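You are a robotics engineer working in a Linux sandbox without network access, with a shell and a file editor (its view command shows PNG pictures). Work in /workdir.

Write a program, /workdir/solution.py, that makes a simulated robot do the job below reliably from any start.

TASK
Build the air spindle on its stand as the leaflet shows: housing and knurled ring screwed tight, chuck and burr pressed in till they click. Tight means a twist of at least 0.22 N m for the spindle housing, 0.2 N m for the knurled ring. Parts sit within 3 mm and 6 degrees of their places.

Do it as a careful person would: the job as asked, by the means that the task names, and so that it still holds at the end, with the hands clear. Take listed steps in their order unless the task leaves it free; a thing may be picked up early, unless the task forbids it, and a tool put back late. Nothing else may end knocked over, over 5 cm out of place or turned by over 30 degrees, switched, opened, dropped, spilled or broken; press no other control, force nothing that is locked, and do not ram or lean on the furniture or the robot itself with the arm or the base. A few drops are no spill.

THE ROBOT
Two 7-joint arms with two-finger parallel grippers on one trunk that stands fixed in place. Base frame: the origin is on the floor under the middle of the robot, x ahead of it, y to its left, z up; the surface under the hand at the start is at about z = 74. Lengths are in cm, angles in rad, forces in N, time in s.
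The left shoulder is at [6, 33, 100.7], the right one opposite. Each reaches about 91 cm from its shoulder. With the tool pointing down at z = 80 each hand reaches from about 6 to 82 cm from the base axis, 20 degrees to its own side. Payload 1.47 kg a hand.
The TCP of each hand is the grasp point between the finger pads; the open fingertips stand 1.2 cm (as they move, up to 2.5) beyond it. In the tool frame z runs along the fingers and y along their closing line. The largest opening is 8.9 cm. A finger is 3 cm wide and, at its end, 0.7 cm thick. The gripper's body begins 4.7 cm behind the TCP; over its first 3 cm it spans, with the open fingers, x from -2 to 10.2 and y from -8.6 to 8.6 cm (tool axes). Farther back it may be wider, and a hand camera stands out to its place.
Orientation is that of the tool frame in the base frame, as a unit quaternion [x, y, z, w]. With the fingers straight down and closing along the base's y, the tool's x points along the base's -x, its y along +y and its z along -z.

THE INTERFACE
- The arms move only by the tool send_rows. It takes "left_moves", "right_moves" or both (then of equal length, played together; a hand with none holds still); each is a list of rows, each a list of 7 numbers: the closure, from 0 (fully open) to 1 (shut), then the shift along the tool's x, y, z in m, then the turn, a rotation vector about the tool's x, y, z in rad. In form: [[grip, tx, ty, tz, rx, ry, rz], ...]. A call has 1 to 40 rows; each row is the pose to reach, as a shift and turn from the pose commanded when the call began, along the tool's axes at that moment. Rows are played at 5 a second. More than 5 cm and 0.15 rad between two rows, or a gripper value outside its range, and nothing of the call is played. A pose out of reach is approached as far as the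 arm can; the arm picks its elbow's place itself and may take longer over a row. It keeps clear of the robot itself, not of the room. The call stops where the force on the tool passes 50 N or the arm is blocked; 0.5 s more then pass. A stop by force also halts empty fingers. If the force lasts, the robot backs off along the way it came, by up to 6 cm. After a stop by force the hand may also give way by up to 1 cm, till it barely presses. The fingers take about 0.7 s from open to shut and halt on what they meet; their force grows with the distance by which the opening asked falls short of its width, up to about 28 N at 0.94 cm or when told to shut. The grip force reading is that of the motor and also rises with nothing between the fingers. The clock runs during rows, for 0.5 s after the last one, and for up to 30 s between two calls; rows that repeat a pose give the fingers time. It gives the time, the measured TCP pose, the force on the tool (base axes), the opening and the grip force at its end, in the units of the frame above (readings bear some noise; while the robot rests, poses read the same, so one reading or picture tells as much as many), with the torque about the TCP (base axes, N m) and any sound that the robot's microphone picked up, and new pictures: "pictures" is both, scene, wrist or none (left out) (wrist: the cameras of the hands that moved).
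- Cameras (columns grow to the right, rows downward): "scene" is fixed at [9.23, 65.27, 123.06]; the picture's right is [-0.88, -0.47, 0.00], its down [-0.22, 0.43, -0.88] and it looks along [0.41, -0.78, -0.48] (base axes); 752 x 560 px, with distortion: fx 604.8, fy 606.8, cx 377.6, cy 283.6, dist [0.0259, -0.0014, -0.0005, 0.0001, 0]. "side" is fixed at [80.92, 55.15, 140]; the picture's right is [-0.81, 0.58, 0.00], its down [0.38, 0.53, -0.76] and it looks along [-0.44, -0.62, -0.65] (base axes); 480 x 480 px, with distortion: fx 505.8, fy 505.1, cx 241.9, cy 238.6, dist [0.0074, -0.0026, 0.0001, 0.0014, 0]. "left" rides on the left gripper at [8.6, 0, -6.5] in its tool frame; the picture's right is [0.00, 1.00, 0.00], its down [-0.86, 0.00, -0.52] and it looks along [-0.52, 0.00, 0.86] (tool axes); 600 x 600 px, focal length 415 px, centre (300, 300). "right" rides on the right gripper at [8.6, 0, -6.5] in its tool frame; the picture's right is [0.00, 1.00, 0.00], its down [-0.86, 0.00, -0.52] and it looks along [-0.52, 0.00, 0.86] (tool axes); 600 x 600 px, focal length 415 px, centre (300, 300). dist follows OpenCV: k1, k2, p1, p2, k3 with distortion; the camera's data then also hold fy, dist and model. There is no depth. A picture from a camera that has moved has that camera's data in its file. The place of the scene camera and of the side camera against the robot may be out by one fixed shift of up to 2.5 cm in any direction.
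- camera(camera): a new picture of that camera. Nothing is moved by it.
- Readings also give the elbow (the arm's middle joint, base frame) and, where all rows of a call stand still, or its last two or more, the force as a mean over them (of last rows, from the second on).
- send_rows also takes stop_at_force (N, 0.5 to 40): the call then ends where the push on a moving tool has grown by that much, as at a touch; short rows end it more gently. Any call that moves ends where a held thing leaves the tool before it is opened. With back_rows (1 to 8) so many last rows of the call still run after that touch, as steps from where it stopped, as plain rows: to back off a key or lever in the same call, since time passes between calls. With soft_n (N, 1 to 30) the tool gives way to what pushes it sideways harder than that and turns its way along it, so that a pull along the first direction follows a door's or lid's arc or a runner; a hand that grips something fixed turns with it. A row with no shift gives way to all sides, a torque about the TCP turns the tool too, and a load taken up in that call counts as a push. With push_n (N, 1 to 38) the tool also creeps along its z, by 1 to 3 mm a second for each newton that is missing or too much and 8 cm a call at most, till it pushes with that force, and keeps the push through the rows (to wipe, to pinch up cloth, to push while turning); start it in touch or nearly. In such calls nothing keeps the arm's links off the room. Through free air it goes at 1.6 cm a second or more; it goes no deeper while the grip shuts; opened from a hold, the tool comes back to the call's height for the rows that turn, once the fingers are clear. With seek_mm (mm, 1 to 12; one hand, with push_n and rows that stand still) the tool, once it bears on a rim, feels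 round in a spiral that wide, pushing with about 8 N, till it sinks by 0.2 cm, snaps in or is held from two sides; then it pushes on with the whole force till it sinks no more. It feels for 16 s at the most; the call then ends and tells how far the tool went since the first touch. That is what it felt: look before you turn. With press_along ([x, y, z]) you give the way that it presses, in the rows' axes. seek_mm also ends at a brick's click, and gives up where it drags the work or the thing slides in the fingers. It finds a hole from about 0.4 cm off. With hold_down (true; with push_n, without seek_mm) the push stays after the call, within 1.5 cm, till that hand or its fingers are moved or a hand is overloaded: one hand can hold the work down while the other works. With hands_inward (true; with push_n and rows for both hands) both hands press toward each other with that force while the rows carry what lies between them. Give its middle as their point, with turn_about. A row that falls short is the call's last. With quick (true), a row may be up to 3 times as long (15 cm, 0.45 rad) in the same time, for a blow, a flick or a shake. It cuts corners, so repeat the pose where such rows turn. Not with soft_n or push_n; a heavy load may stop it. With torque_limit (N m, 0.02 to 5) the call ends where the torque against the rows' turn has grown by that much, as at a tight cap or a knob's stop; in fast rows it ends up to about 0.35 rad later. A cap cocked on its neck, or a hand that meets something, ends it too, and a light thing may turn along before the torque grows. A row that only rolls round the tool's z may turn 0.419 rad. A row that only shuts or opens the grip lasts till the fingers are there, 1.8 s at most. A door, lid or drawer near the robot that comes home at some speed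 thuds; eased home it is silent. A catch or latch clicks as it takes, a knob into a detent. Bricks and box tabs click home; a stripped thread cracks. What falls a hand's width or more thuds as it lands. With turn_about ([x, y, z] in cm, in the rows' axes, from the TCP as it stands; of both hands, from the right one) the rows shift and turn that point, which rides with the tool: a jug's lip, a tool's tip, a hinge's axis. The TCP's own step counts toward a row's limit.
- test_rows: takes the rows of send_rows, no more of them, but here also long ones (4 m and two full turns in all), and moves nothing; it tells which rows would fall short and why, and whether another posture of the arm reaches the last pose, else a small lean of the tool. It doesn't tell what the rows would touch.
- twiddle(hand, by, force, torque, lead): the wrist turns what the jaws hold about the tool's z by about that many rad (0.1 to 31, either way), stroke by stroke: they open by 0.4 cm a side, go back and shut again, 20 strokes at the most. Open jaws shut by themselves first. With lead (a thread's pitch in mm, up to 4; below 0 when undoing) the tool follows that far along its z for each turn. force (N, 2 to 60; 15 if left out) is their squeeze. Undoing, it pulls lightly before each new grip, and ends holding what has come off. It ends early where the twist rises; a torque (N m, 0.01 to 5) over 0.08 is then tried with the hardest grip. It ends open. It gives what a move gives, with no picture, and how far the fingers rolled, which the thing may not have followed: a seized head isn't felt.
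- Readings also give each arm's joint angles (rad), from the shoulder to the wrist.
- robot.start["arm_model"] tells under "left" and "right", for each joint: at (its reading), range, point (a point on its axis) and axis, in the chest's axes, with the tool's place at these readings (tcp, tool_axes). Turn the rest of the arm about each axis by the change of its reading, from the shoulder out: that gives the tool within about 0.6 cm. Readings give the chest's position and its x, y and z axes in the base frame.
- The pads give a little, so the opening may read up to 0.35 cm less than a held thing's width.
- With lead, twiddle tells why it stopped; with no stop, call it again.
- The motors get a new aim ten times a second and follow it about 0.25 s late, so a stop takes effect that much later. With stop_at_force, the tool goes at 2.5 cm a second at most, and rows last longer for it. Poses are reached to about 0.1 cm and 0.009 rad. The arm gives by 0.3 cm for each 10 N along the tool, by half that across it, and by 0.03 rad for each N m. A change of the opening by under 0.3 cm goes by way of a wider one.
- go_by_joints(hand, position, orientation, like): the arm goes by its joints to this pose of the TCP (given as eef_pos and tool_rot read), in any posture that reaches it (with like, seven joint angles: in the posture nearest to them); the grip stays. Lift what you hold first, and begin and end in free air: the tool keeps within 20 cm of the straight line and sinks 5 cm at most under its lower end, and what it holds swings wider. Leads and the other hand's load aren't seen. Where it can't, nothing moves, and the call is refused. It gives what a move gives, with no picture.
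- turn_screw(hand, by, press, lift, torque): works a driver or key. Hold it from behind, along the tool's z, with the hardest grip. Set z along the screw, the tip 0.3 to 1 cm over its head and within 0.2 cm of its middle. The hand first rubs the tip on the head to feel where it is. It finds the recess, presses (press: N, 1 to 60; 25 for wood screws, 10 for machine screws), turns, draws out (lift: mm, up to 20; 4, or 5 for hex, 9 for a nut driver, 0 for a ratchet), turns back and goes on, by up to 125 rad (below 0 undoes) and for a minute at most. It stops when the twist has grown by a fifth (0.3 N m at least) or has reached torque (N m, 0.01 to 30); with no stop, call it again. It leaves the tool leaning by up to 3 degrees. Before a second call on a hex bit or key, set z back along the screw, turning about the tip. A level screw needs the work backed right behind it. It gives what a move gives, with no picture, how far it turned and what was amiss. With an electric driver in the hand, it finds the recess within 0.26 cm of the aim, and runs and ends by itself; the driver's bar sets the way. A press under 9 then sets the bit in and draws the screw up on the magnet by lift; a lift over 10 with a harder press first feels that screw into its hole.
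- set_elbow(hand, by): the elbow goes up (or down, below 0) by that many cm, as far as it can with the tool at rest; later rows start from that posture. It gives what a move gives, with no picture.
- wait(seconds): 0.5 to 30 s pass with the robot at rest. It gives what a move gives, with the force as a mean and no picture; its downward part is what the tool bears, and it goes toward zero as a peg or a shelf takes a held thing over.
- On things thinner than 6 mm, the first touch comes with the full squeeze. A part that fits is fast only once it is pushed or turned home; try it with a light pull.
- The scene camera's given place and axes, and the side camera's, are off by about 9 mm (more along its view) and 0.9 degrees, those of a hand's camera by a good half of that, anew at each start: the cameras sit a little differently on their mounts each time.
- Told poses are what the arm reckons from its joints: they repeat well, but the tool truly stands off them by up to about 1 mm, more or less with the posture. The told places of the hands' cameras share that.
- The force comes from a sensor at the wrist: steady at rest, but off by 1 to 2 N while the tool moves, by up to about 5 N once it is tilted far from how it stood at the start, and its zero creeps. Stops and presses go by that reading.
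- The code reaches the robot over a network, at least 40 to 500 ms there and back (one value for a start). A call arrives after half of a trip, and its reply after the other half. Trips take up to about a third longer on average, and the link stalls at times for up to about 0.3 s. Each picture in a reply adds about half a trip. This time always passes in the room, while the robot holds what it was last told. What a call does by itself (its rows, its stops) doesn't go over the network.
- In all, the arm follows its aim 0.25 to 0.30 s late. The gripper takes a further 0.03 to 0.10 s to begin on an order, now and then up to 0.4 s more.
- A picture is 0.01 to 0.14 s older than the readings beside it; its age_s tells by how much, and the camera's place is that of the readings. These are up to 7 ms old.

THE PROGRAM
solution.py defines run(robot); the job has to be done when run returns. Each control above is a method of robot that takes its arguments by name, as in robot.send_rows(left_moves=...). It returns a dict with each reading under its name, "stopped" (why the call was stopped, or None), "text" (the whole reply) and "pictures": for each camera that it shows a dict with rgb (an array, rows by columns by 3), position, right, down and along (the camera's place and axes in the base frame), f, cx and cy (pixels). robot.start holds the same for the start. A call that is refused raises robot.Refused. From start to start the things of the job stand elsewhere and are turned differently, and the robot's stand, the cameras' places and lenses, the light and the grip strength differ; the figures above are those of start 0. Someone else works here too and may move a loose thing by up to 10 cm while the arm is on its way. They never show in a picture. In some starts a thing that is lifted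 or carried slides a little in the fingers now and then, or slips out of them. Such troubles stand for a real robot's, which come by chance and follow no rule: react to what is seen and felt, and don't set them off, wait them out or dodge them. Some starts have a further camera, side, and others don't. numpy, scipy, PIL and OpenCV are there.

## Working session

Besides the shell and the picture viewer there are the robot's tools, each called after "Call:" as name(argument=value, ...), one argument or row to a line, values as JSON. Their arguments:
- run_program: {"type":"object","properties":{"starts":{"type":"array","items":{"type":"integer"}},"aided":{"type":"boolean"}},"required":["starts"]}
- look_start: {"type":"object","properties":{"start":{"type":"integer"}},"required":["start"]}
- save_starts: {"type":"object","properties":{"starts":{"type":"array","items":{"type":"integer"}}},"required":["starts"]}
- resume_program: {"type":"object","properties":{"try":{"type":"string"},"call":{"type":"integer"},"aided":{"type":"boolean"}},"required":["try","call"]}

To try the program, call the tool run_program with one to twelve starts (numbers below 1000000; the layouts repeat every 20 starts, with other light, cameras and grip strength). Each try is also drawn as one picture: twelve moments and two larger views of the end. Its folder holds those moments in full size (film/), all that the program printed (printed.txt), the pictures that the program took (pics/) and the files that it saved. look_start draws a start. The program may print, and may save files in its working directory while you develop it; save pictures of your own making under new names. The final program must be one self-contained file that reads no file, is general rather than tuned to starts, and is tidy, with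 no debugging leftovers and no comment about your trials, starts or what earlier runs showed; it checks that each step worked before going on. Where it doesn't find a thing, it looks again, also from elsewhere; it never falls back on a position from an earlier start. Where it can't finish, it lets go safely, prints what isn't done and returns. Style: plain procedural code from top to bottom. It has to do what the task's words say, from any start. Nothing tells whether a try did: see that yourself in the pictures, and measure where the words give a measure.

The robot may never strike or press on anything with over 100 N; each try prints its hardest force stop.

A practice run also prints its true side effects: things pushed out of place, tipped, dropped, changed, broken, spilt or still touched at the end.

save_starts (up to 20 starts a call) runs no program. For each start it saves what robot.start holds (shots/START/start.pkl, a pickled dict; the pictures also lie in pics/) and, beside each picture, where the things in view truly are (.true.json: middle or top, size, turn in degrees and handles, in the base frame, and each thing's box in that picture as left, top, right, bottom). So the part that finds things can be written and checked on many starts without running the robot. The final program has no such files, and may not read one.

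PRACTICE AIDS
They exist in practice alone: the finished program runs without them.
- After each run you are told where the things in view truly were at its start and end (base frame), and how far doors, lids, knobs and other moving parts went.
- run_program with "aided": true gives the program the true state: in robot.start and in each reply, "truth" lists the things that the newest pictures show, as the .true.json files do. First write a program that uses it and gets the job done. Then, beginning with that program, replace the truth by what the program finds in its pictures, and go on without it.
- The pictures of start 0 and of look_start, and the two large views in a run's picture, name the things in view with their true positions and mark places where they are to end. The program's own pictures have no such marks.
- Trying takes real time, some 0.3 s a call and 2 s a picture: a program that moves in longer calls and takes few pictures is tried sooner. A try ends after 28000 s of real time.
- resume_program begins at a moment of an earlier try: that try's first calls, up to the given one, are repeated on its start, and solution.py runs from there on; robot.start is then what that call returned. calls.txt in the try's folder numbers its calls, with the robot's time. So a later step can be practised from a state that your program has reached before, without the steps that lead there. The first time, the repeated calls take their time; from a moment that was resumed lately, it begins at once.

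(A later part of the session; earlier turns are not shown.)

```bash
# A hold is the tool's pose in the part's frame; a grip is the part's pose in the tool's frame.

def top_hold(kind, yaw=0.0, slide=0.0):
    """The hold from above with which a part is built in; slide moves the part along the fingers' width."""
    width, height, offset = GRIPS[kind]
    axes = pointing(yaw)
    return frame(axes, (0, 0, height) - axes @ (offset + slide, 0, tip_reach(width)))


def leaning_hold(kind, yaw, lean):
    """A hold with one corner of the fingertips, for a standing part that is far off or under something."""
    width, height, _ = GRIPS[kind]
    axes = pointing(yaw, lean)
    aside = turn("z", yaw) @ (np.sign(lean) * (abs(lean) - 45) / 50, 0, max(0.15, height - 0.7))
    return frame(axes, aside - axes @ (1.6 * np.sign(lean), 0, tip_reach(width)))


def holds(part):
    """The ways of taking a part as (cost, style, hold, width), the plainest first."""
    kind, pose = part["kind"], part["pose"]
    yaws = (0, 180) if kind == "vane" else range(0, 360, 15)
    if upright(part):
        slides = (0,) if kind in ("vane", "piston") + SCREWED else (0, 0.6, -0.6)
        return [(2 * abs(slide), "top", top_hold(kind, yaw, slide), GRIPS[kind][0]) for slide in slides for yaw in yaws] + [
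            (6 + abs(lean) / 30, "leaning", leaning_hold(kind, yaw, lean), GRIPS[kind][0])
            for lean in (-15, 15, -30, -45) for yaw in yaws]
    width, reach = FOOT_GRIPS[kind]
    if pose[2, 2] < -0.9:
        return [(0, "foot", frame(pointing(yaw, 180), (0, 0, reach - tip_reach(width))), width) for yaw in yaws]
    level = np.degrees(np.arctan2(pose[2, 1], pose[2, 0]))
    if kind == "vane":
        level = 90 * round(level / 90)
        width = width if level % 180 else GRIPS[kind][0]
    found = [(0, "top", top_hold(kind, yaw), GRIPS[kind][0]) for yaw in (level, level + 180) if kind != "vane"]
    for yaw in (level, level + 180):
        for lean in (90, -90):
            axes = pointing(yaw, lean)
            hold = frame(axes, (0, 0, reach - 1.6) - axes @ (0, 0, tip_reach(width) - 1.0))
            sunk = max(0.0, floor_under(part) + 0.1 - lowest_of(pose @ hold, width)[0])
            found.append((1, "foot", hold @ frame(pos=(0, 0, sunk / min(-0.5, (pose @ hold)[2, 2]))), width))
    return [entry for entry in found if (pose @ entry[2])[2, 2] < -0.6]


def floor_under(part):
    return max(BENCH_Z, apply(part["pose"], skin_of(part["kind"], 0.45))[:, 2].min())


def room_at(pose, gap, points, load=None):
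    """The least clearance of the hand on its way straight down to the pose."""
    return min(clearance(shifted(pose, z=z), gap, points, load) for z in (0, 2.5, 5, 8))


def plan_pick(part):
    """The best way of taking a part as (cost, hand, style, hold, width, opening); the cost is infinite if there is none."""
    kind = part["kind"]
    able = {hand: plan_setting(hand, dict(kind=kind, grip=inverse(top_hold(kind)))) is not None for hand in HANDS}
    points, best = obstacles(middle_of(part), 28, [part]), (np.inf,)
    for cost, style, hold, width in holds(part):
        pose = part["pose"] @ hold
        for hand in HANDS:
            relayed = style != "leaning" and not able[hand if style == "top" else other_hand(hand)]
            total = cost + 5 * relayed + abs(roll_of(hand, pose) - roll_of(hand, tool[hand])) / 400 + stretch(hand, pose) / 60
            if total < best[0] and reachable(hand, pose) and reachable(hand, shifted(pose, z=10)) \
                    and lowest_of(pose, width)[1] > BENCH_Z + 0.8:
                for margin in (0.7, 0.35):
                    room = room_at(pose, width + 2 * margin, points)
                    full = total + (0.7 - margin) * 2 + 3 * max(0, 1.2 - room) ** 2 + 10 * (room < 0.2)
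                    if room > 0.02 and full < best[0]:
                        best = (full, hand, style, hold, width, width + 2 * margin)
    return best


def in_hand(hand):
    return dict(kind=held[hand]["kind"], pose=tool[hand] @ held[hand]["grip"])


def holding(hand):
    return abs(gap_of(hand) - held[hand]["width"]) < min(0.45, 0.6 * held[hand]["width"])


def fit_grip(hand, view, spread, start=None):
    """The held part as the picture shows it, in the tool's frame."""
    part = dict(kind=held[hand]["kind"], pose=held[hand]["grip"] if start is None else start)
    return refine(part, [dict(view, tool=np.eye(4))], spread, (6, 4, 2, 2), [])


def follow_grip(hand, view):
    """See whether the held part has slid in the fingers, and if so, where it is now."""
    load = held[hand]
    same = fit_grip(hand, view, (0.2, 0.02, 0, 0, 0, 0))
    dbg("  inhand", same["pose"][:3, 3] - load["grip"][:3, 3], "%.2f was %.2f" % (same["share"], load["share"]))
    if abs(same["pose"][0, 3] - load["grip"][0, 3]) < 0.1 and same["share"] > 0.75 * load["share"]:
        return
    middle = frame(pos=apply(load["grip"], (0, 0, length_of(load["kind"]) / 2)))
    tilted = [dict(kind=load["kind"], pose=middle @ frame(turn("y", tilt)) @ inverse(middle) @ load["grip"])
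              for tilt in range(-24, 25, 4)]
    swept = [sweep(part, [dict(view, tool=np.eye(4))], grid(0.9, 0.06)[:, [0, 2, 1]]) for part in tilted]
    starts = [load["grip"]] + [part["pose"] for part in sorted(swept, key=lambda part: -part["score"])[:3]]
    best = max((fit_grip(hand, view, (0.15, 0.02, 0.15, 0, 0.05, 0), start) for start in starts), key=lambda part: part["share"])
    dbg("  SLID?", best["pose"][:3, 3] - load["grip"][:3, 3], np.degrees(rotvec(best["pose"] @ inverse(load["grip"]))), "%.2f" % best["share"])
    if best["share"] > same["share"] + 0.1 or abs(same["pose"][0, 3] - load["grip"][0, 3]) > 0.1:
        load.update(grip=best["pose"], share=best["share"])


def close_on(robot, hand, part, style, width):
    """Shut the fingers on the part and measure how it sits in them."""
    set_gap(robot, hand, width - 1.2)
    view = look(robot, hand)
    grip = inverse(tool[hand]) @ part["pose"]
    if style == "top" and part["kind"] != "vane":
        grip = frame(DOWN, grip[:3, 3])
    off_middle = apply(grip, (0, 0, length_of(part["kind"]) / 2))[1]
    held[hand] = dict(kind=part["kind"], grip=shifted(grip, y=-off_middle), style=style, width=width, rest=part["pose"])
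    if not holding(hand):
        del held[hand]
        set_gap(robot, hand, max(width, gap_of(hand)) + 0.8)
        raise Trouble(f"the fingers did not close on the {part['kind']}")
    measured = fit_grip(hand, view, (0.2, 0.02, 0, 0, 0, 0))
    if style == "top" and part["kind"] == "rotor":
        measured["pose"][:3, :3] = with_slots(measured, dict(view, tool=np.eye(4)), [])["pose"][:3, :3]
    dbg("  gap", gap_of(hand), "grip", grip[:3, 3], "->", measured["pose"][:3, 3], "%.2f" % measured["share"])
    held[hand].update(grip=measured["pose"], share=measured["share"], width=gap_of(hand))


def locate(part, views):
    """The part as close pictures show it near the place where it was thought to be."""
    kind = part["kind"]
    if any(norm(pose - part["pose"]) < 0.6 for pose in rack_places(kind)):
        rack = min(fixtures, key=lambda thing: norm(middle_of(thing) - middle_of(part)))
        motion, _ = correction([rack, part], views[-1:], (0.5, 0.5, 0, 0, 0, 0.02), (7, 4, 2), fixtures + loose)
        tries = [judged(dict(part, pose=motion @ part["pose"]), views[-1:], (0.02, 0.05, 0, 0, 0, 0))]
    else:
        tries = [judged(sweep(part, views, grid(0.6, 0.1)), views, (1, 1, 0, 0, 0, 0 if upright(part) else 0.2), (5, 3, 2, 2))]
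        if kind == "piston":
            tries.append(best_at(kind, middle_of(part), resting_poses(kind)[:1], views))
    if max(thing["score"] for thing in tries) < SURE or not upright(part):
        tries.append(best_at(kind, middle_of(part), resting_poses(kind), views))
    return max(tries, key=lambda thing: merit(thing) - clashes(thing) + 0.04 * (thing is tries[0]))


def pick(robot, kind):
    """Take a loose part of this kind, or learn from the pictures on the way that things lie otherwise."""
    parts = [thing for thing in loose if thing["kind"] == kind]
    plan, part = min(((plan_pick(part), part) for part in parts), key=lambda pair: pair[0][0])
    if plan[0] == np.inf:
        forget(part)
        lost.append(part)
        raise Trouble(f"no hand can get at the {kind}")
    _, hand, style, hold, width, gap = plan
    pose = part["pose"] @ hold
    dbg("PLAN", kind, hand, style, "cost %.1f" % plan[0], middle_of(part), "roll %.0f stretch %.1f gap %.1f" % (roll_of(hand, pose), stretch(hand, pose), gap))
    tips = lowest_of(pose, gap)[0]
    near = max(3.0, apply(part["pose"], skin_of(kind, 0.45))[:, 2].max() + 0.8 - tips)
    high = max(near, BENCH_Z + TALLEST - tips)
    park(robot, other_hand(hand))
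    travel(robot, hand, shifted(pose, z=high), gap)
    views = [look(robot, hand)]
    if review(views[0]):
        return
    if high > near + 1.5:
        check(move(robot, hand, shifted(pose, z=near), 2.0))
        views.append(look(robot, hand))
        if review(views[1]):
            return
    forget(part)
    seen = locate(part, views)
    dbg("PICK", kind, hand, "seen", seen["pose"][:3, 3], seen["pose"][:3, 3] - part["pose"][:3, 3], "up %.2f score %.2f share %.2f" % (seen["pose"][2, 2], seen["score"], seen["share"]))
    if seen["score"] < LIKELY:
        lost.append(part)
        mistaken.append(part)
        return
    loose.append(seen)
    if norm(middle_of(seen) - middle_of(part)) > 0.6 or norm(rotvec(inverse(part["pose"]) @ seen["pose"])) > 0.2:
        return
    pose = seen["pose"] @ hold
    above = at_height(pose, tool[hand][2, 3] - 0.3)
    flat = tips < floor_under(part) + 0.12
    feel(robot, hand, [above] + steps_to(above, shifted(pose, z=-0.3 * flat), 0.3 if flat else 1.0), 3.5 if flat else 5)
    if tool[hand][2, 3] > pose[2, 3] + 0.25:
        forget(seen)
        lost.append(seen)
        raise Trouble(f"the hand met something on its way down to the {kind}")
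    close_on(robot, hand, seen, style, width)
    forget(seen)


def release(robot, hand):
    """Open the fingers a little. Gives the part where the hand left it."""
    part = in_hand(hand)
    set_gap(robot, hand, held.pop(hand)["width"] + 0.8)
    return part


def put_down(robot, hand):
    """Set the held part on a free place of the bench that both hands reach well."""
    load = held[hand]
    rest = frame(np.eye(3) if load["style"] == "top" else load["rest"][:3, :3])
    skin = apply(rest, skin_of(load["kind"], 0.45))
    rest = shifted(rest, *-skin.mean(0)[:2], -skin[:, 2].min())
    stand = fixtures[0]["pose"][:3, 3]
    points = obstacles(stand, 50)
    places = [place for place in stand + grid(18, 2) if -17 < place[0] - stand[0] < 11 and 30 < place[0] < 60]
    places.sort(key=lambda place: abs(place[1]) / 15 - min(norm(points[:, :2] - place[:2], axis=1).min(), 7))
    options = []
    for number, place in enumerate(places[:8]):
        for yaw in range(0, 360, 20):
            pose = frame(turn("z", yaw), place) @ rest @ inverse(load["grip"])
            if reachable(hand, pose) and 25 < stretch(hand, pose) < 60:
                room = room_at(pose, load["width"] + 1, points, load)
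                turning = abs(roll_of(hand, pose) - roll_of(hand, tool[hand]))
                options.append((3 * max(0, 2 - room) ** 2 + number / 10 + turning / 100, pose))
    pose = min(options, key=lambda option: option[0])[1]
    dbg("PUTDOWN", load["kind"], pose[:3, 3])
    travel(robot, hand, shifted(pose, z=2))
    follow_grip(hand, look(robot, hand))
    feel(robot, hand, steps_to(tool[hand], shifted(pose, z=-0.6), 0.25), 3.5)
    part = release(robot, hand)
    lowest = apply(part["pose"], skin_of(part["kind"], 0.45))[:, 2].min()
    loose.append(dict(part, pose=frame(pos=(*part["pose"][:2, 3], BENCH_Z)) if upright(part) and part["kind"] != "vane"
                      else shifted(part["pose"], z=BENCH_Z - lowest)))


def hand_points(pose, gap):
    """Points all over a hand."""
    points = np.vstack([np.stack(np.meshgrid(*[np.linspace(a, b, int((b - a) / 0.8) + 2) for a, b in zip(low, high)]), -1).reshape(-1, 3)
                        for low, high in hand_boxes(gap)])
    return apply(pose, np.vstack([points, points * (1, -1, 1)]))


def plan_passing(giver):
    """The giver's pose and the taker's hold for passing a part in the air, each hand leaning to its own side."""
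    load, side = held[giver], HANDS[giver]
    kind, flipped = load["kind"], load["grip"][2, 2] > 0.7
    place = (42, 2 * side, max(top_of_work(), BENCH_Z + TALLEST) + 12)
    closing = 0 if kind == "vane" else yaw_of(inverse(load["grip"]))
    options = []
    for sign in (1, -1):
        for roll in (45, -45) if flipped and kind != "chuck" else (0,):
            giving = frame(pointing(-90 * side * sign, (90 if flipped else 45) * sign) @ turn("z", roll), place)
            points = hand_points(giving, load["width"])
            for yaw in range(0, 360, 180 if kind == "vane" else 90):
                hold = top_hold(kind, closing + yaw)
                taking = giving @ load["grip"] @ hold
                if taking[2, 2] < 0.3 and side * taking[1, 2] > 0.3:
                    room = min(clearance(taking, GRIPS[kind][0] + 1.2, points), 0.2) \
                        + min(clearance(taking @ frame(pos=(0, 0, -2)), GRIPS[kind][0] + 1.2, points), 2) / 10
                    options.append((room + 0.02 * flipped * (giving[2, 0] + taking[2, 0]) - 0.02 * abs(taking[2, 1]), giving, hold))
    return max(options, key=lambda option: option[0])[1:]


def pass_over(robot, giver):
    """Pass a part that is held by its foot to the other hand, which takes it by its top."""
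    taker, kind = other_hand(giver), held[giver]["kind"]
    width, height, _ = GRIPS[kind]
    giving, hold = plan_passing(giver)
    back = frame(pos=(0, 0, -max(3.5, length_of(kind) - height + 1.5)))
    waiting = shifted(giving @ held[giver]["grip"] @ hold @ back, y=18 * HANDS[taker])
    travel(robot, giver, giving)
    travel(robot, taker, waiting, width + 1.4)
    follow_grip(giver, look(robot, giver))
    check(move(robot, taker, in_hand(giver)["pose"] @ hold @ back, 3.0))
    view = look(robot, taker)
    view["free"] &= ~shadow(view, [apply(tool[giver], lump) for lump in finger_lumps(gap_of(giver))], 2) \
        | shadow_of(view, [in_hand(giver)], 8)
    own = dict(view, tool=np.eye(4))
    part = dict(kind=kind, pose=inverse(tool[taker]) @ in_hand(giver)["pose"])
    seen = refine(sweep(part, [own], grid(0.4, 0.05)), [own], (0.2, 0.2, 0.05, 0.01, 0.01, 0), others=[])
    dbg("PASS", kind, seen["pose"][:3, 3] - part["pose"][:3, 3], np.degrees(rotvec(seen["pose"] @ inverse(part["pose"]))), "%.2f" % seen["share"])
    part = dict(kind=kind, pose=tool[taker] @ seen["pose"])
    pose = part["pose"] @ hold
    feel(robot, taker, steps_to(pose @ back, pose, 0.4), 4)
    try:
        close_on(robot, taker, part, "top", width)
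        release(robot, giver)
    finally:
        empty = giver if taker in held else taker
        clear = tool[empty] @ frame(pos=(0, 0, -7))
        play(robot, empty, steps_to(tool[empty], clear, 1.5) + steps_to(clear, shifted(clear, y=15 * HANDS[empty])))


EOF
cat > src/80_build.py <<'EOF'
# ---------------------------------------------------------------- building parts in

def top_of_work():
    return max(thing["pose"][2, 3] + length_of(thing["kind"]) for thing in fixtures[1:2] + built)


def built_rotor():
    return next(thing for thing in built if thing["kind"] == "rotor")


def open_seats():
    """The poses that the next part can have when it is home."""
    kind, home = STEPS[len(built)][:2]
    middle = at_height(fixtures[0]["pose"], BENCH_Z + home)
    if kind == "piston":
        seats = [middle @ frame(pos=(x, y, 0)) for x, y in PISTON_BORES]
    elif kind == "vane":
        seats = [at_height(built_rotor()["pose"], BENCH_Z + home) @ frame(turn("z", yaw)) @ frame(pos=(VANE_CIRCLE, 0, 0))
                 for yaw in range(0, 360, 90)]
    elif kind == "rotor":
        # The slots are set so that the wrist on the vanes' side can turn to all four.
        vanes = np.mean([middle_of(thing)[1] for thing in loose + lost if thing["kind"] == "vane"])
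        heading = arm_heading("left" if vanes > 0 else "right", frame(DOWN, middle[:3, 3]))
        seats = [frame(turn("z", heading + 45), middle[:3, 3])]
    else:
        seats = [middle]
    return [seat for seat in seats
            if not any(thing["kind"] == kind and norm(thing["pose"][:3, 3] - seat[:3, 3]) < 0.8 for thing in built)]


def nearest_seat(pose):
    return min(open_seats(), key=lambda seat: norm(seat[:2, 3] - pose[:2, 3]))


def plan_setting(hand, load):
    """The pose of the part, just above the work, from which this hand can set it in; None if it cannot."""
    kind, stand = load["kind"], fixtures[0]["pose"][:3, 3]
    points, options = obstacles(stand, 28, fixtures[:3] + built), []
    for seat in open_seats():
        for yaw in range(0, 360, {"vane": 180, "piston": 90, "rotor": 90}.get(kind, 30)):
            above = at_height(seat, top_of_work() + 1.3) @ frame(turn("z", yaw))
            pose = above @ inverse(load["grip"])
            if reachable(hand, pose) and (kind != "vane" or norm(pose[:2, 3] - stand[:2]) > VANE_CIRCLE + 0.75):
                room = clearance(shifted(pose, z=seat[2, 3] - above[2, 3]), GRIPS[kind][0] + 1, points)
                turning = abs(roll_of(hand, pose) - roll_of(hand, tool[hand]))
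                options.append((3 * max(0, 2 - room) ** 2 + turning / 200, above))
    return min(options, key=lambda option: option[0])[1] if options else None


def locate_work(view):
    """Bring the stand and what is built on it into line with the picture."""
    others = fixtures + loose + built + [in_hand(hand) for hand in held]
    showing = [thing for thing in built if thing["kind"] != "vane"][-4:]
    motion, share = correction(fixtures[:2] + showing, [view], (0.5, 0.5, 0, 0, 0, 0), (6, 4, 2, 2), others)
    dbg("  work", motion[:2, 3], "%.2f" % share)
    if len(built) > 6:
        upper = [dict(thing, pose=motion @ thing["pose"]) for thing in showing[-3:]]
        hiding = upper + [in_hand(hand) for hand in held]
        finer, _ = correction(upper, [view], (0.05, 0.05, 0, 0, 0, 0), (3, 2, 2), hiding)
        dbg("  top", finer[:2, 3], "%.2f" % _)
        motion = finer @ motion
    for thing in fixtures[:3] + built:
        thing["pose"] = motion @ thing["pose"]


def aim(robot, hand):
    """From a picture, the pose of the tool in which the held part would be home."""
    view = look(robot, hand)
    follow_grip(hand, view)
    locate_work(view)
    review(view)
    part = in_hand(hand)
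    if part["kind"] == "vane":
        rotor = built_rotor()
        seen = with_slots(rotor, view, [thing for thing in built if thing is not rotor] + [part])
        dbg("  slots", seen["pose"][:3, 3] - rotor["pose"][:3, 3], "%.1f %.2f" % (yaw_of(seen["pose"]), seen["share"]))
        offset = seen["pose"][:3, 3] - rotor["pose"][:3, 3]
        rotor["pose"] = frame(seen["pose"][:3, :3], rotor["pose"][:3, 3])
        seat = shifted(nearest_seat(part["pose"]), *offset)
        yaw = 180 * round((yaw_of(part["pose"]) - yaw_of(seat)) / 180)
    else:
        seat = nearest_seat(part["pose"])
        yaw = yaw_of(part["pose"]) - yaw_of(seat)
    return seat @ frame(turn("z", yaw)) @ inverse(held[hand]["grip"])


def lower_in(robot, hand):
    """Lower the held part into its seat, feeling round where it bears on a rim. Tells whether it went in."""
    kind, home, rest, face = STEPS[len(built)]
    for attempt in range(8):
        pose = aim(robot, hand)
        level = max(pose[2, 3] + rest - home, pose[2, 3] + BENCH_Z + face - lowest_of(pose, gap_of(hand))[0])
        above = at_height(pose, tool[hand][2, 3] - 0.15)
        way = steps_to(tool[hand], above, 0.3) + [above] + steps_to(above, at_height(pose, level - 0.35), 0.3)
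        dbg("  err", pose[:2, 3] - tool[hand][:2, 3])
        feel(robot, hand, way, 4 if kind == "vane" else 6)
        dbg("TOUCH", kind, "%.2f" % (tool[hand][2, 3] - level), tool[hand][:2, 3] - pose[:2, 3])
        before = np.inf
        while level + 0.13 < tool[hand][2, 3] < before - 0.15 and holding(hand):
            before = tool[hand][2, 3]
            stay(robot, hand, 2, push_n=6 if kind == "vane" else 10, seek_mm=2 + min(attempt, 2))
            dbg("SEEK", kind, "%.2f" % (tool[hand][2, 3] - level), tool[hand][:2, 3] - pose[:2, 3])
        if tool[hand][2, 3] < level + 0.22 + 0.03 * attempt or not holding(hand):
            return True
        check(move(robot, hand, shifted(tool[hand], z=0.9), 0.5))
    return False


def screw_tight(robot, hand):
    """Turn the part that rests on its thread till the twist at the wrist shows that it is tight."""
    part = in_hand(hand)
    if abs(held[hand]["grip"][0, 3]) > 0.12 or held[hand]["grip"][2, 2] > -0.9995:
        release(robot, hand)
        resting = at_height(fixtures[0]["pose"], BENCH_Z + STEPS[len(built)][2])
        check(move(robot, hand, resting @ top_hold(part["kind"], yaw_of(tool[hand]) - yaw_of(resting)), 0.3))
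    held.pop(hand, None)
    for _ in range(3):
        reply = note(robot.twiddle(hand=hand, by=30, force=25, torque=TIGHT, lead=THREAD_PITCH_MM))
        closure[hand] = 1 - gap_of(hand) / OPEN_GAP
        if reply["stopped"]:
            return "torque asked for" in reply["stopped"]
    return False


def press_home(robot, hand):
    """Push on the part till its click has been heard."""
    for force in (14, 24, 34):
        stay(robot, hand, 6, push_n=force)
        if {"snap", "click"} & sounds:
            break
    stay(robot, hand, 5, push_n=1)
    release(robot, hand)
    return bool({"snap", "click"} & sounds)


def inspect(robot, hand, seat):
    """Draw the hand back and see how far the part stands above its seat; None if it isn't seen there."""
    part = dict(kind=STEPS[len(built)][0], pose=seat)
    top = max(top_of_work(), seat[2, 3] + length_of(part["kind"]))
    clear = shifted(tool[hand], z=max(2.5, top + 1.5 - lowest_of(tool[hand], gap_of(hand))[0]))
    aside = steps_to(clear, clear @ frame(pos=(-4, 4, -1)), 2.0) if part["kind"] == "vane" else []
    check(play(robot, hand, steps_to(tool[hand], clear, 1.2) + [clear] + aside))
    view = look(robot, hand)
    locate_work(view)
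    heights = np.arange(-0.2, 2.0, 0.05)[:, None] * (0, 0, 1)
    tries = [refine(start, [view], (0.02, 0.02, 0.3, 0, 0, 0), (3, 2, 2))
             for start in (part, sweep(part, [view], heights, fixtures + built))]
    seen = max(tries, key=lambda thing: thing["share"] + 0.05 * (thing is tries[0]))
    dbg("SEEN", part["kind"], ["%.2f/%.2f" % (t["pose"][2, 3] - seat[2, 3], t["share"]) for t in tries])
    return seen["pose"][2, 3] - seat[2, 3] if seen["share"] > LIKELY else None


def set_in(robot, hand, above):
    """Carry the held part to the work, set it in, make it fast and check it."""
    kind = held[hand]["kind"]
    park(robot, other_hand(hand))
    travel(robot, hand, above @ inverse(held[hand]["grip"]))
    sounds.clear()
    if not lower_in(robot, hand):
        put_down(robot, hand)
        raise Trouble(f"the {kind} does not go in")
    if kind in SCREWED:
        fast = screw_tight(robot, hand)
    elif kind in CLICKED:
        fast = press_home(robot, hand)
    else:
        fast = bool(release(robot, hand))
    proud = inspect(robot, hand, nearest_seat(above))
    part = dict(kind=kind, pose=nearest_seat(above))
    if proud is not None and abs(proud) < 0.22 and fast:
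        built.append(part)
        return
    if proud is None:
        lost.append(part)
    else:
        loose.append(dict(part, pose=shifted(part["pose"], z=proud)))
    raise Trouble(f"the {kind} is not home")


EOF
cat > src/90_run.py <<'EOF'
# ---------------------------------------------------------------- the job

def advance(robot, troubles):
    """Do the next thing that brings the job forward."""
    if not fixtures:
        survey(robot, 3 * (troubles % 3))
    elif held:
        hand, load = next(iter(held.items()))
        passed = dict(load, grip=inverse(top_hold(load["kind"])))
        if load["style"] == "top" and (above := plan_setting(hand, load)) is not None:
            set_in(robot, hand, above)
        elif load["style"] == "foot" and plan_setting(other_hand(hand), passed) is not None:
            pass_over(robot, hand)
        else:
            put_down(robot, hand)
    elif lost:
        search(robot, lost[0])
        del lost[0]
    else:
        pick(robot, STEPS[len(built)][0])


def note_drops(robot):
    """Mark what has left the fingers as lost, and give it time to come to rest."""
    for hand in [hand for hand in held if not holding(hand)]:
        dbg("DROPPED", held[hand]["kind"], tool[hand][:3, 3])
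        lost.append(in_hand(hand))
        del held[hand]
        note(robot.wait(seconds=2))


def clear_away(robot):
    """Put down what is still held and take both hands away from the work."""
    for hand in sorted(HANDS, key=lambda hand: abs(tool[hand][1, 3])):
        try:
            if hand in held:
                put_down(robot, hand)
            park(robot, hand)
        except (Trouble, robot.Refused) as trouble:
            print(f"The {hand} hand could not be cleared away: {trouble}")


def run(robot):
    robot = Spy(robot)  # dbg(
    note(robot.start)
    resume(robot)  # dbg(
    troubles = turns = 0
    while len(built) < len(STEPS) and troubles < 8 and turns < 30:
        done = len(built)
        snap(robot, str(robot.n))  # dbg(
        try:
            advance(robot, troubles)
        except (Trouble, robot.Refused) as trouble:
            print(f"Setback at the {STEPS[done][0]}: {trouble}")
            dbg("TROUBLE", trouble)
            troubles += 1
            note(robot.wait(seconds=0.5))
        note_drops(robot)
        troubles, turns = (0, 0) if len(built) > done else (troubles, turns + 1)
    clear_away(robot)
    if len(built) < len(STEPS):
        print("Not built in: " + ", ".join(step[0] for step in STEPS[len(built):]))
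    else:
        print("The spindle is built.")
EOF
python3 - <<'EOF'
from ed import *
sub('10','bench_tint = {}','bench_tint, sounds = {}, set()')
sub('50','''    for hand in HANDS:
        tool[hand] = frame(Rotation''','''    sounds.update(sound for sound in ("snap", "click") if sound in str(reply.get("heard")))
    for hand in HANDS:
        tool[hand] = frame(Rotation''')
sub('40','''        lost.append(thing)
''','''        lost.append(thing)
        dbg("GONE", thing["kind"], middle_of(thing))
''')
open('dbg.py','a').write('''RESUME=None
def resume(robot):
    _pk.dump({k:v for k,v in robot.start.items() if k!='pictures'},open('start.pkl','wb'))
    if RESUME: restore(RESUME)
''')
sub('dbg.py',"_os.makedirs('st',exist_ok=True); _pk.dump(state(),open('st/state_%s.pkl'%tag,'wb')); dbg('SNAP',tag,'call',robot.n,'cpu %.0f'%_tm.process_time())","_os.makedirs('st',exist_ok=True); _pk.dump(state(),open('st/state_%s.pkl'%tag,'wb')); dbg('   # SNAP',tag,'cpu %.0f'%_tm.process_time())")
sub('off.py',"np.set_printoptions","def dbg(*a): print(*a)\nnp.set_printoptions")
EOF
cat > build.sh <<'EOF'
#!/bin/sh
# build.sh [extra.py]  -> debug build;  build.sh final -> clean build
cd /workdir
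if [ "$1" = final ]; then cat src/*.py | grep -v 'dbg(' > solution.py; else cat src/*.py dbg.py $1 > solution.py; fi
python3 -c "import solution"
EOF
chmod +x build.sh; ./build.sh; cat > t19.py <<'EOF'
from off import *
restore(pickle.load(open('runs/008_start7/st/state_survey.pkl','rb'))); lost.clear()
for h,s in HANDS.items(): tool[h]=frame(pointing(90*s),(32,52*s,98))
L=list(loose)
for k in COUNTS:
    built[:]=[dict(kind=s[0],pose=at_height(shifted(fixtures[0]['pose'],.9 if s[0] in('piston','vane') else 0),74+s[1])) for s in STEPS[:[s[0] for s in STEPS].index(k)]]
    seenz=set()
    for P in resting_poses(k):
        key=tuple(np.abs(P[2,:3]).round(1))+(P[2,2]>0,)
        if key in seenz: continue
        seenz.add(key); part=dict(kind=k,pose=shifted(P,46,22,74)); loose[:]=L+[part]; t0=time.time(); pl=plan_pick(part)
        if pl[0]==np.inf: print(k,key,'NONE'); continue
        c,h,style,hold,w,g=pl; pose=part['pose']@hold; o=f'{k} up={P[2,2]:.2f} {h} {style} c={c:.1f} z={pose[2,2]:.2f} low={np.array(lowest_of(pose,w))-74} w={w}'
        if style=='foot':
            held[h]=dict(kind=k,grip=inverse(hold),width=w); gv,hd=plan_passing(h); tk=gv@inverse(hold)@hd; o+=f' giv x{gv[:3,0]} tak x{tk[:3,0]} z{tk[:3,2]} room {clearance(tk,GRIPS[k][0]+1.2,hand_points(gv,w)):.2f}'; held.clear()
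        print(o,'%.1fs'%(time.time()-t0))
EOF
python3 t19.py | sed 's/  */ /g'
```

```text
housing up=1.00 left top c=0.8 z=-1.00 low=[ 5.6 10.8] w=6.0 0.1s
housing up=-1.00 left foot c=0.8 z=-1.00 low=[ 4.98 10.18] w=6.0 giv x[-0.71 0. 0.71] tak x[ 0.71 -0. 0.71] z[0. 1. 0.] room 2.67 0.2s
housing (np.float64(1.0), np.float64(0.0), np.float64(0.0), np.True_) NONE
liner up=1.00 left leaning c=7.6 z=-0.87 low=[2.09 6.54] w=5.0 1.6s
liner (np.float64(1.0), np.float64(0.0), np.float64(0.0), np.True_) NONE
red plate up=1.00 left leaning c=8.6 z=-0.71 low=[0.15 3.76] w=5.0 2.1s
red plate (np.float64(0.0), np.float64(0.0), np.float64(1.0), np.False_) NONE
bronze plate up=1.00 left leaning c=8.4 z=-0.71 low=[0.47 4.08] w=5.0 2.0s
bronze plate (np.float64(0.0), np.float64(0.0), np.float64(1.0), np.False_) NONE
bronze plate up=0.66 left foot c=4.2 z=-0.75 low=[0.1 3.92] w=5.0 giv x[-0. -0.71 0.71] tak x[-0. -0.71 -0.71] z[ 0. 0.71 -0.71] room 0.00 0.1s
bellows up=1.00 left leaning c=8.9 z=-0.71 low=[0.15 3.76] w=4.2 2.2s
bellows (np.float64(0.9), np.float64(0.0), np.float64(0.4), np.False_) NONE
bellows (np.float64(0.0), np.float64(0.0), np.float64(1.0), np.False_) NONE
bearing up=1.00 left leaning c=9.4 z=-0.71 low=[0.14 3.75] w=2.6 2.4s
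ring up=1.00 left leaning c=8.7 z=-0.71 low=[0.13 3.74] w=5.9 1.7s
ring (np.float64(0.0), np.float64(0.0), np.float64(1.0), np.False_) NONE
rotor up=1.00 right top c=4.9 z=-1.00 low=[3. 8.2] w=3.4 1.0s
rotor up=0.00 right foot c=4.2 z=-1.00 low=[0.69 5.89] w=3.4 giv x[-0. -0.71 -0.71] tak x[-0. -0.71 0.71] z[-0. -0.71 -0.71] room 0.42 0.1s
nose up=1.00 left leaning c=9.3 z=-0.71 low=[2.07 5.68] w=2.4 2.4s
nose (np.float64(1.0), np.float64(0.0), np.float64(0.1), np.False_) NONE
chuck up=1.00 left leaning c=10.1 z=-0.71 low=[0.78 4.39] w=1.8 2.7s
chuck (np.float64(1.0), np.float64(0.0), np.float64(0.0), np.True_) NONE
piston up=1.00 left leaning c=10.9 z=-0.71 low=[0.42 4.03] w=0.9 1.8s
piston (np.float64(1.0), np.float64(0.0), np.float64(0.0), np.True_) NONE
vane up=1.00 left leaning c=22.6 z=-0.71 low=[1.8 5.41] w=0.3 0.1s
vane (np.float64(0.0), np.float64(1.0), np.float64(0.0), np.True_) NONE
vane (np.float64(1.0), np.float64(0.0), np.float64(0.0), np.True_) NONE
burr up=1.00 left leaning c=10.5 z=-0.71 low=[1.6 5.21] w=1.1 2.8s
burr up=0.09 right foot c=4.2 z=-1.00 low=[0.1 5.27] w=0.6 giv x[-0. -0.71 -0.71] tak x[-0. -0.71 0.71] z[-0. -0.71 -0.71] room 0.33 0.1s
```

```bash
cd /workdir && ls && wc -l src/*
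```

```text
base0.py
build.sh
dbg.py
dev.py
ed.py
env.sh
lst.py
m1.py
m2.py
mont.py
off.py
pics
pv.py
runs
shots
solution.py
src
start0
t1.py
t10.py
t11.py
t12.py
t13.py
t14.py
t15.py
t16.py
t17.py
t18.py
t19.py
t2.py
t3.py
t4.py
t5.py
t6.py
t7.py
t8.py
t9.py
v
   14 src/00_head.py
  115 src/10_parts.py
  161 src/20_edges.py
  147 src/30_shapes.py
  353 src/40_find.py
  213 src/50_move.py
   67 src/60_survey.py
  281 src/70_pick.py
  179 src/80_build.py
   64 src/90_run.py
 1594 total
```

```bash
cd /workdir && cat src/00_head.py src/10_parts.py
```

```text
"""Build the air spindle on its stand as the leaflet shows. Lengths are in cm, forces in N.

The hand cameras are calibrated on their own fingers. Parts and fixtures are found by fitting their outlines
to the pictures. Each part is then picked, measured in the hand, set in by feel and checked in its place.
"""
import functools

import cv2
import numpy as np
from numpy.linalg import norm
from scipy.spatial.transform import Rotation

cv2.setNumThreads(1)

# ---------------------------------------------------------------- the robot

HANDS = {"left": 1, "right": -1}
OPEN_GAP = 8.88
MOUNT = np.array([[0, -0.856, -0.517, 8.6], [1, 0, 0, 0], [0, -0.517, 0.856, -6.4], [0, 0, 0, 1]])
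DOWN = np.diag([-1.0, 1.0, -1.0])
WRIST_LENGTH, WRIST_OFFSET, ARM_REACH = 24.7, 7.6, 63.2
BENCH_Z = 74.0
TALLEST = 10.5

# ---------------------------------------------------------------- the parts
# profile: the section of a round part as (radius, height), from the foot round the outside to the bore.

ROTOR = [(0, 0), (0.38, 0), (0.495, 0.12), (0.495, 0.8), (1.69, 0.8), (1.69, 4.67), (0.495, 4.67), (0.495, 7.2),
         (0.36, 7.33), (0, 7.33)]
SHAPES = {
    "piston": dict(
        colour="brass", filled=0.45,
        profile=[(0, 0.03), (0.445, 0.03), (0.445, 0.9), (0.445, 1.08), (0.445, 1.94), (0, 1.94)]),
    "bronze plate": dict(
        colour="brass", profile=[(0, 0.03), (1.05, 0.03), (1.05, 1.63), (2.47, 1.63), (2.47, 2.41), (2.03, 2.42),
                                 (2.03, 2.73), (1.43, 2.73), (1.34, 2.62), (1.34, 1.92), (0, 1.92)]),
    "bearing": dict(
        colour="red", filled=0.2, profile=[(0.57, 0.03), (0.75, 0.01), (1.09, 0.01), (1.27, 0.05), (1.27, 0.79),
                                           (1.09, 0.83), (0.75, 0.83), (0.57, 0.81)]),
    "rotor": dict(colour="steel", profile=ROTOR),
    "slots": dict(colour="steel", profile=ROTOR),
    "liner": dict(
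        colour="blue", profile=[(1.87, 0.27), (2.15, 0.27), (2.15, 0.01), (2.48, 0.04), (2.48, 4.56), (2.15, 4.6),
                                (2.15, 4.34), (1.87, 4.34)]),
    "vane": dict(colour="fibre", size=(0.98, 0.3, 3.76)),
    "red plate": dict(
        colour="red", profile=[(0.58, 0), (2.05, 0), (2.05, 0.32), (2.48, 0.32), (2.48, 1.06), (1.43, 1.08),
                               (1.33, 0.99), (1.33, 0.6), (0.58, 0.6)]),
    "housing": dict(
        colour="green", profile=[(2.6, 0), (2.96, 0.04), (2.96, 8.9), (2.86, 9.0), (2.52, 9.0), (2.52, 9.74),
                                 (1.9, 9.78), (1.9, 8.98), (0.7, 8.98), (0.7, 8.5), (2.6, 8.5)]),
    "nose": dict(
        colour="olive", profile=[(0, 0.03), (1.74, 0.03), (1.74, 0.8), (1.2, 0.8), (1.2, 5.3), (1.02, 5.54),
                                 (0.4, 5.54), (0.4, 6.63), (0, 6.63)]),
    "bellows": dict(
        colour="black", profile=[(1.9, 0), (2.46, 0), (2.46, 0.16), (2.2, 0.16), (1.36, 2.38), (1.28, 2.38)]),
    "ring": dict(
        colour="steel", profile=[(2.6, 0.02), (2.92, 0.05), (2.92, 1.34), (2.18, 1.38), (2.18, 1.15), (2.6, 1.15)]),
    "chuck": dict(
        colour="black", profile=[(0.45, 0.02), (0.87, 0.03), (0.89, 3.03), (0.36, 3.06), (0.36, 1.5), (0.45, 1.5)]),
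    "burr": dict(
        colour="black", profile=[(0, 0), (0.29, 0), (0.29, 3.04), (0.55, 3.04), (0.33, 4.02), (0, 4.69)]),
    "base": dict(
        colour="black", profile=[(0, 1.2), (3.66, 1.2), (3.66, 1.58), (3.0, 1.6), (3.0, 4.0), (2.49, 4.0),
                                 (2.49, 4.94), (1.1, 4.9), (1.1, 2.9), (0, 2.9)]),
    "fitting": dict(colour="brass", profile=[(0, 0), (0.65, 0), (0.6, 2.6), (0, 2.6)]),
    "stand": dict(colour="steel", size=(9.91, 12.33, 1.2)),
    "long rack": dict(colour="wood", size=(3.6, 15.6, 2.0)),
    "short rack": dict(colour="wood", size=(4.85, 10.4, 2.2)),
    "leaflet": dict(colour="steel", size=(0.3, 42.0, 30.0)),
}
# How a standing part is taken: its width there, the height of the fingertips on it, and how far it sits off the
# fingers' middle toward the camera. A vane sits at their edge, so that they pass the rotor's shaft.
GRIPS = {
    "piston": (0.9, 1.15, 0), "bronze plate": (5.0, 1.2, 0), "bearing": (2.6, 0.3, 0), "rotor": (3.4, 3.0, 0),
    "liner": (5.0, 2.8, 0), "vane": (0.3, 2.5, 1.05), "red plate": (5.0, 0.4, 0), "housing": (6.0, 5.6, 0),
    "nose": (2.4, 2.8, 0), "bellows": (4.2, 0.35, 0), "ring": (5.9, 0.3, 0), "chuck": (1.8, 1.5, 0),
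    "burr": (1.1, 2.3, 0),
}
# How a fallen part is taken to be passed to the other hand: its width there, and how far from its foot the
# fingers may reach.
FOOT_GRIPS = {
    "piston": (0.9, 0.9), "bronze plate": (5.0, 2.45), "bearing": (2.6, 0.6), "rotor": (3.4, 2.7), "liner": (5.0, 2.5),
    "vane": (1.0, 2.2), "red plate": (5.0, 0.9), "housing": (6.0, 4.8), "nose": (3.5, 2.4), "bellows": (4.9, 1.0),
    "ring": (5.9, 1.1), "chuck": (1.8, 1.2), "burr": (0.6, 2.0),
}
# The leaflet's steps: the part, the height of its foot above the bench when it is home, that at which it comes
# to rest before it is screwed, and that of a face which stops the fingertips, so that it slides home by itself.
STEPS = [("piston", 4.0, 4.0, 5.0)] * 4 + [
    ("bronze plate", 4.38, 4.38, 0), ("bearing", 6.3, 6.3, 7.08), ("rotor", 6.35, 6.35, 0), ("liner", 6.78, 6.78, 0),
] + [("vane", 7.22, 7.22, 11.4)] * 4 + [
    ("red plate", 11.08, 11.08, 0), ("bearing", 11.68, 11.68, 12.18), ("housing", 4.03, 4.7, 0),
    ("nose", 13.04, 13.04, 0), ("bellows", 13.8, 13.8, 0), ("ring", 13.03, 13.49, 0), ("chuck", 18.62, 18.62, 0),
    ("burr", 20.26, 20.26, 0)]
SCREWED, CLICKED = ("housing", "ring"), ("chuck", "burr")
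THREAD_PITCH_MM, TIGHT = 1.5, 0.3
COUNTS = {"housing": 1, "liner": 1, "red plate": 1, "bronze plate": 1, "bellows": 1, "bearing": 2, "ring": 1,
          "rotor": 1, "nose": 1, "chuck": 1, "piston": 4, "vane": 4, "burr": 1}
REVERSIBLE = ("piston", "bearing", "liner", "vane")
PISTON_BORES = [(1.28, 1.28), (1.28, -1.28), (-1.28, 1.28), (-1.28, -1.28)]
VANE_CIRCLE = 1.28
RACK_SLOTS = {"vane": ("long rack", (-5.4, -1.8, 1.8, 5.4), 0.78), "burr": ("short rack", (-2.5, 2.5), 1.1)}

# Ranges of log(red / green), log(green / blue) and log(brightness), each less that of the bench.
COLOURS = {
    "bench": ((-0.05, 0.05), (-0.06, 0.06), (-0.8, 0.6)),
    "brass": ((0.06, 0.45), (0.38, 3), (-1.6, 2)),
    "red": ((0.33, 3), (-0.25, 0.16), (-1.4, 2)),
    "blue": ((-3, -0.06), (-3, -0.12), (-2.2, 2)),
    "green": ((-3, -0.12), (0.0, 3), (-2.2, 2)),
    "fibre": ((0.33, 1.0), (0.14, 0.9), (-1.5, 2)),
    "olive": ((-0.07, 0.07), (0.05, 0.35), (-1.2, 2)),
    "steel": ((-0.1, 0.08), (-0.35, -0.04), (-1.4, 2)),
    "black": ((-0.2, 0.22), (-0.5, 0.22), (-5, -0.85)),
    "wood": ((0.11, 0.33), (0.08, 0.5), (-1.5, 2)),
}
GLARING_BRASS = ((-0.16, 0.2), (0.14, 3), (0.06, 2))

CERTAIN, SURE, LIKELY = 0.75, 0.4, 0.2
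RAY_STEPS = np.geomspace(0.05, 12, 36).astype(np.float32)[:, None]

# ---------------------------------------------------------------- what is known so far

readings, tool, closure, held = {}, {}, {hand: 0.0 for hand in HANDS}, {}
mount_error = {hand: np.zeros(6) for hand in HANDS}
bench_tint, sounds = {}, set()
fixtures, loose, lost, mistaken, built = [], [], [], [], []
```

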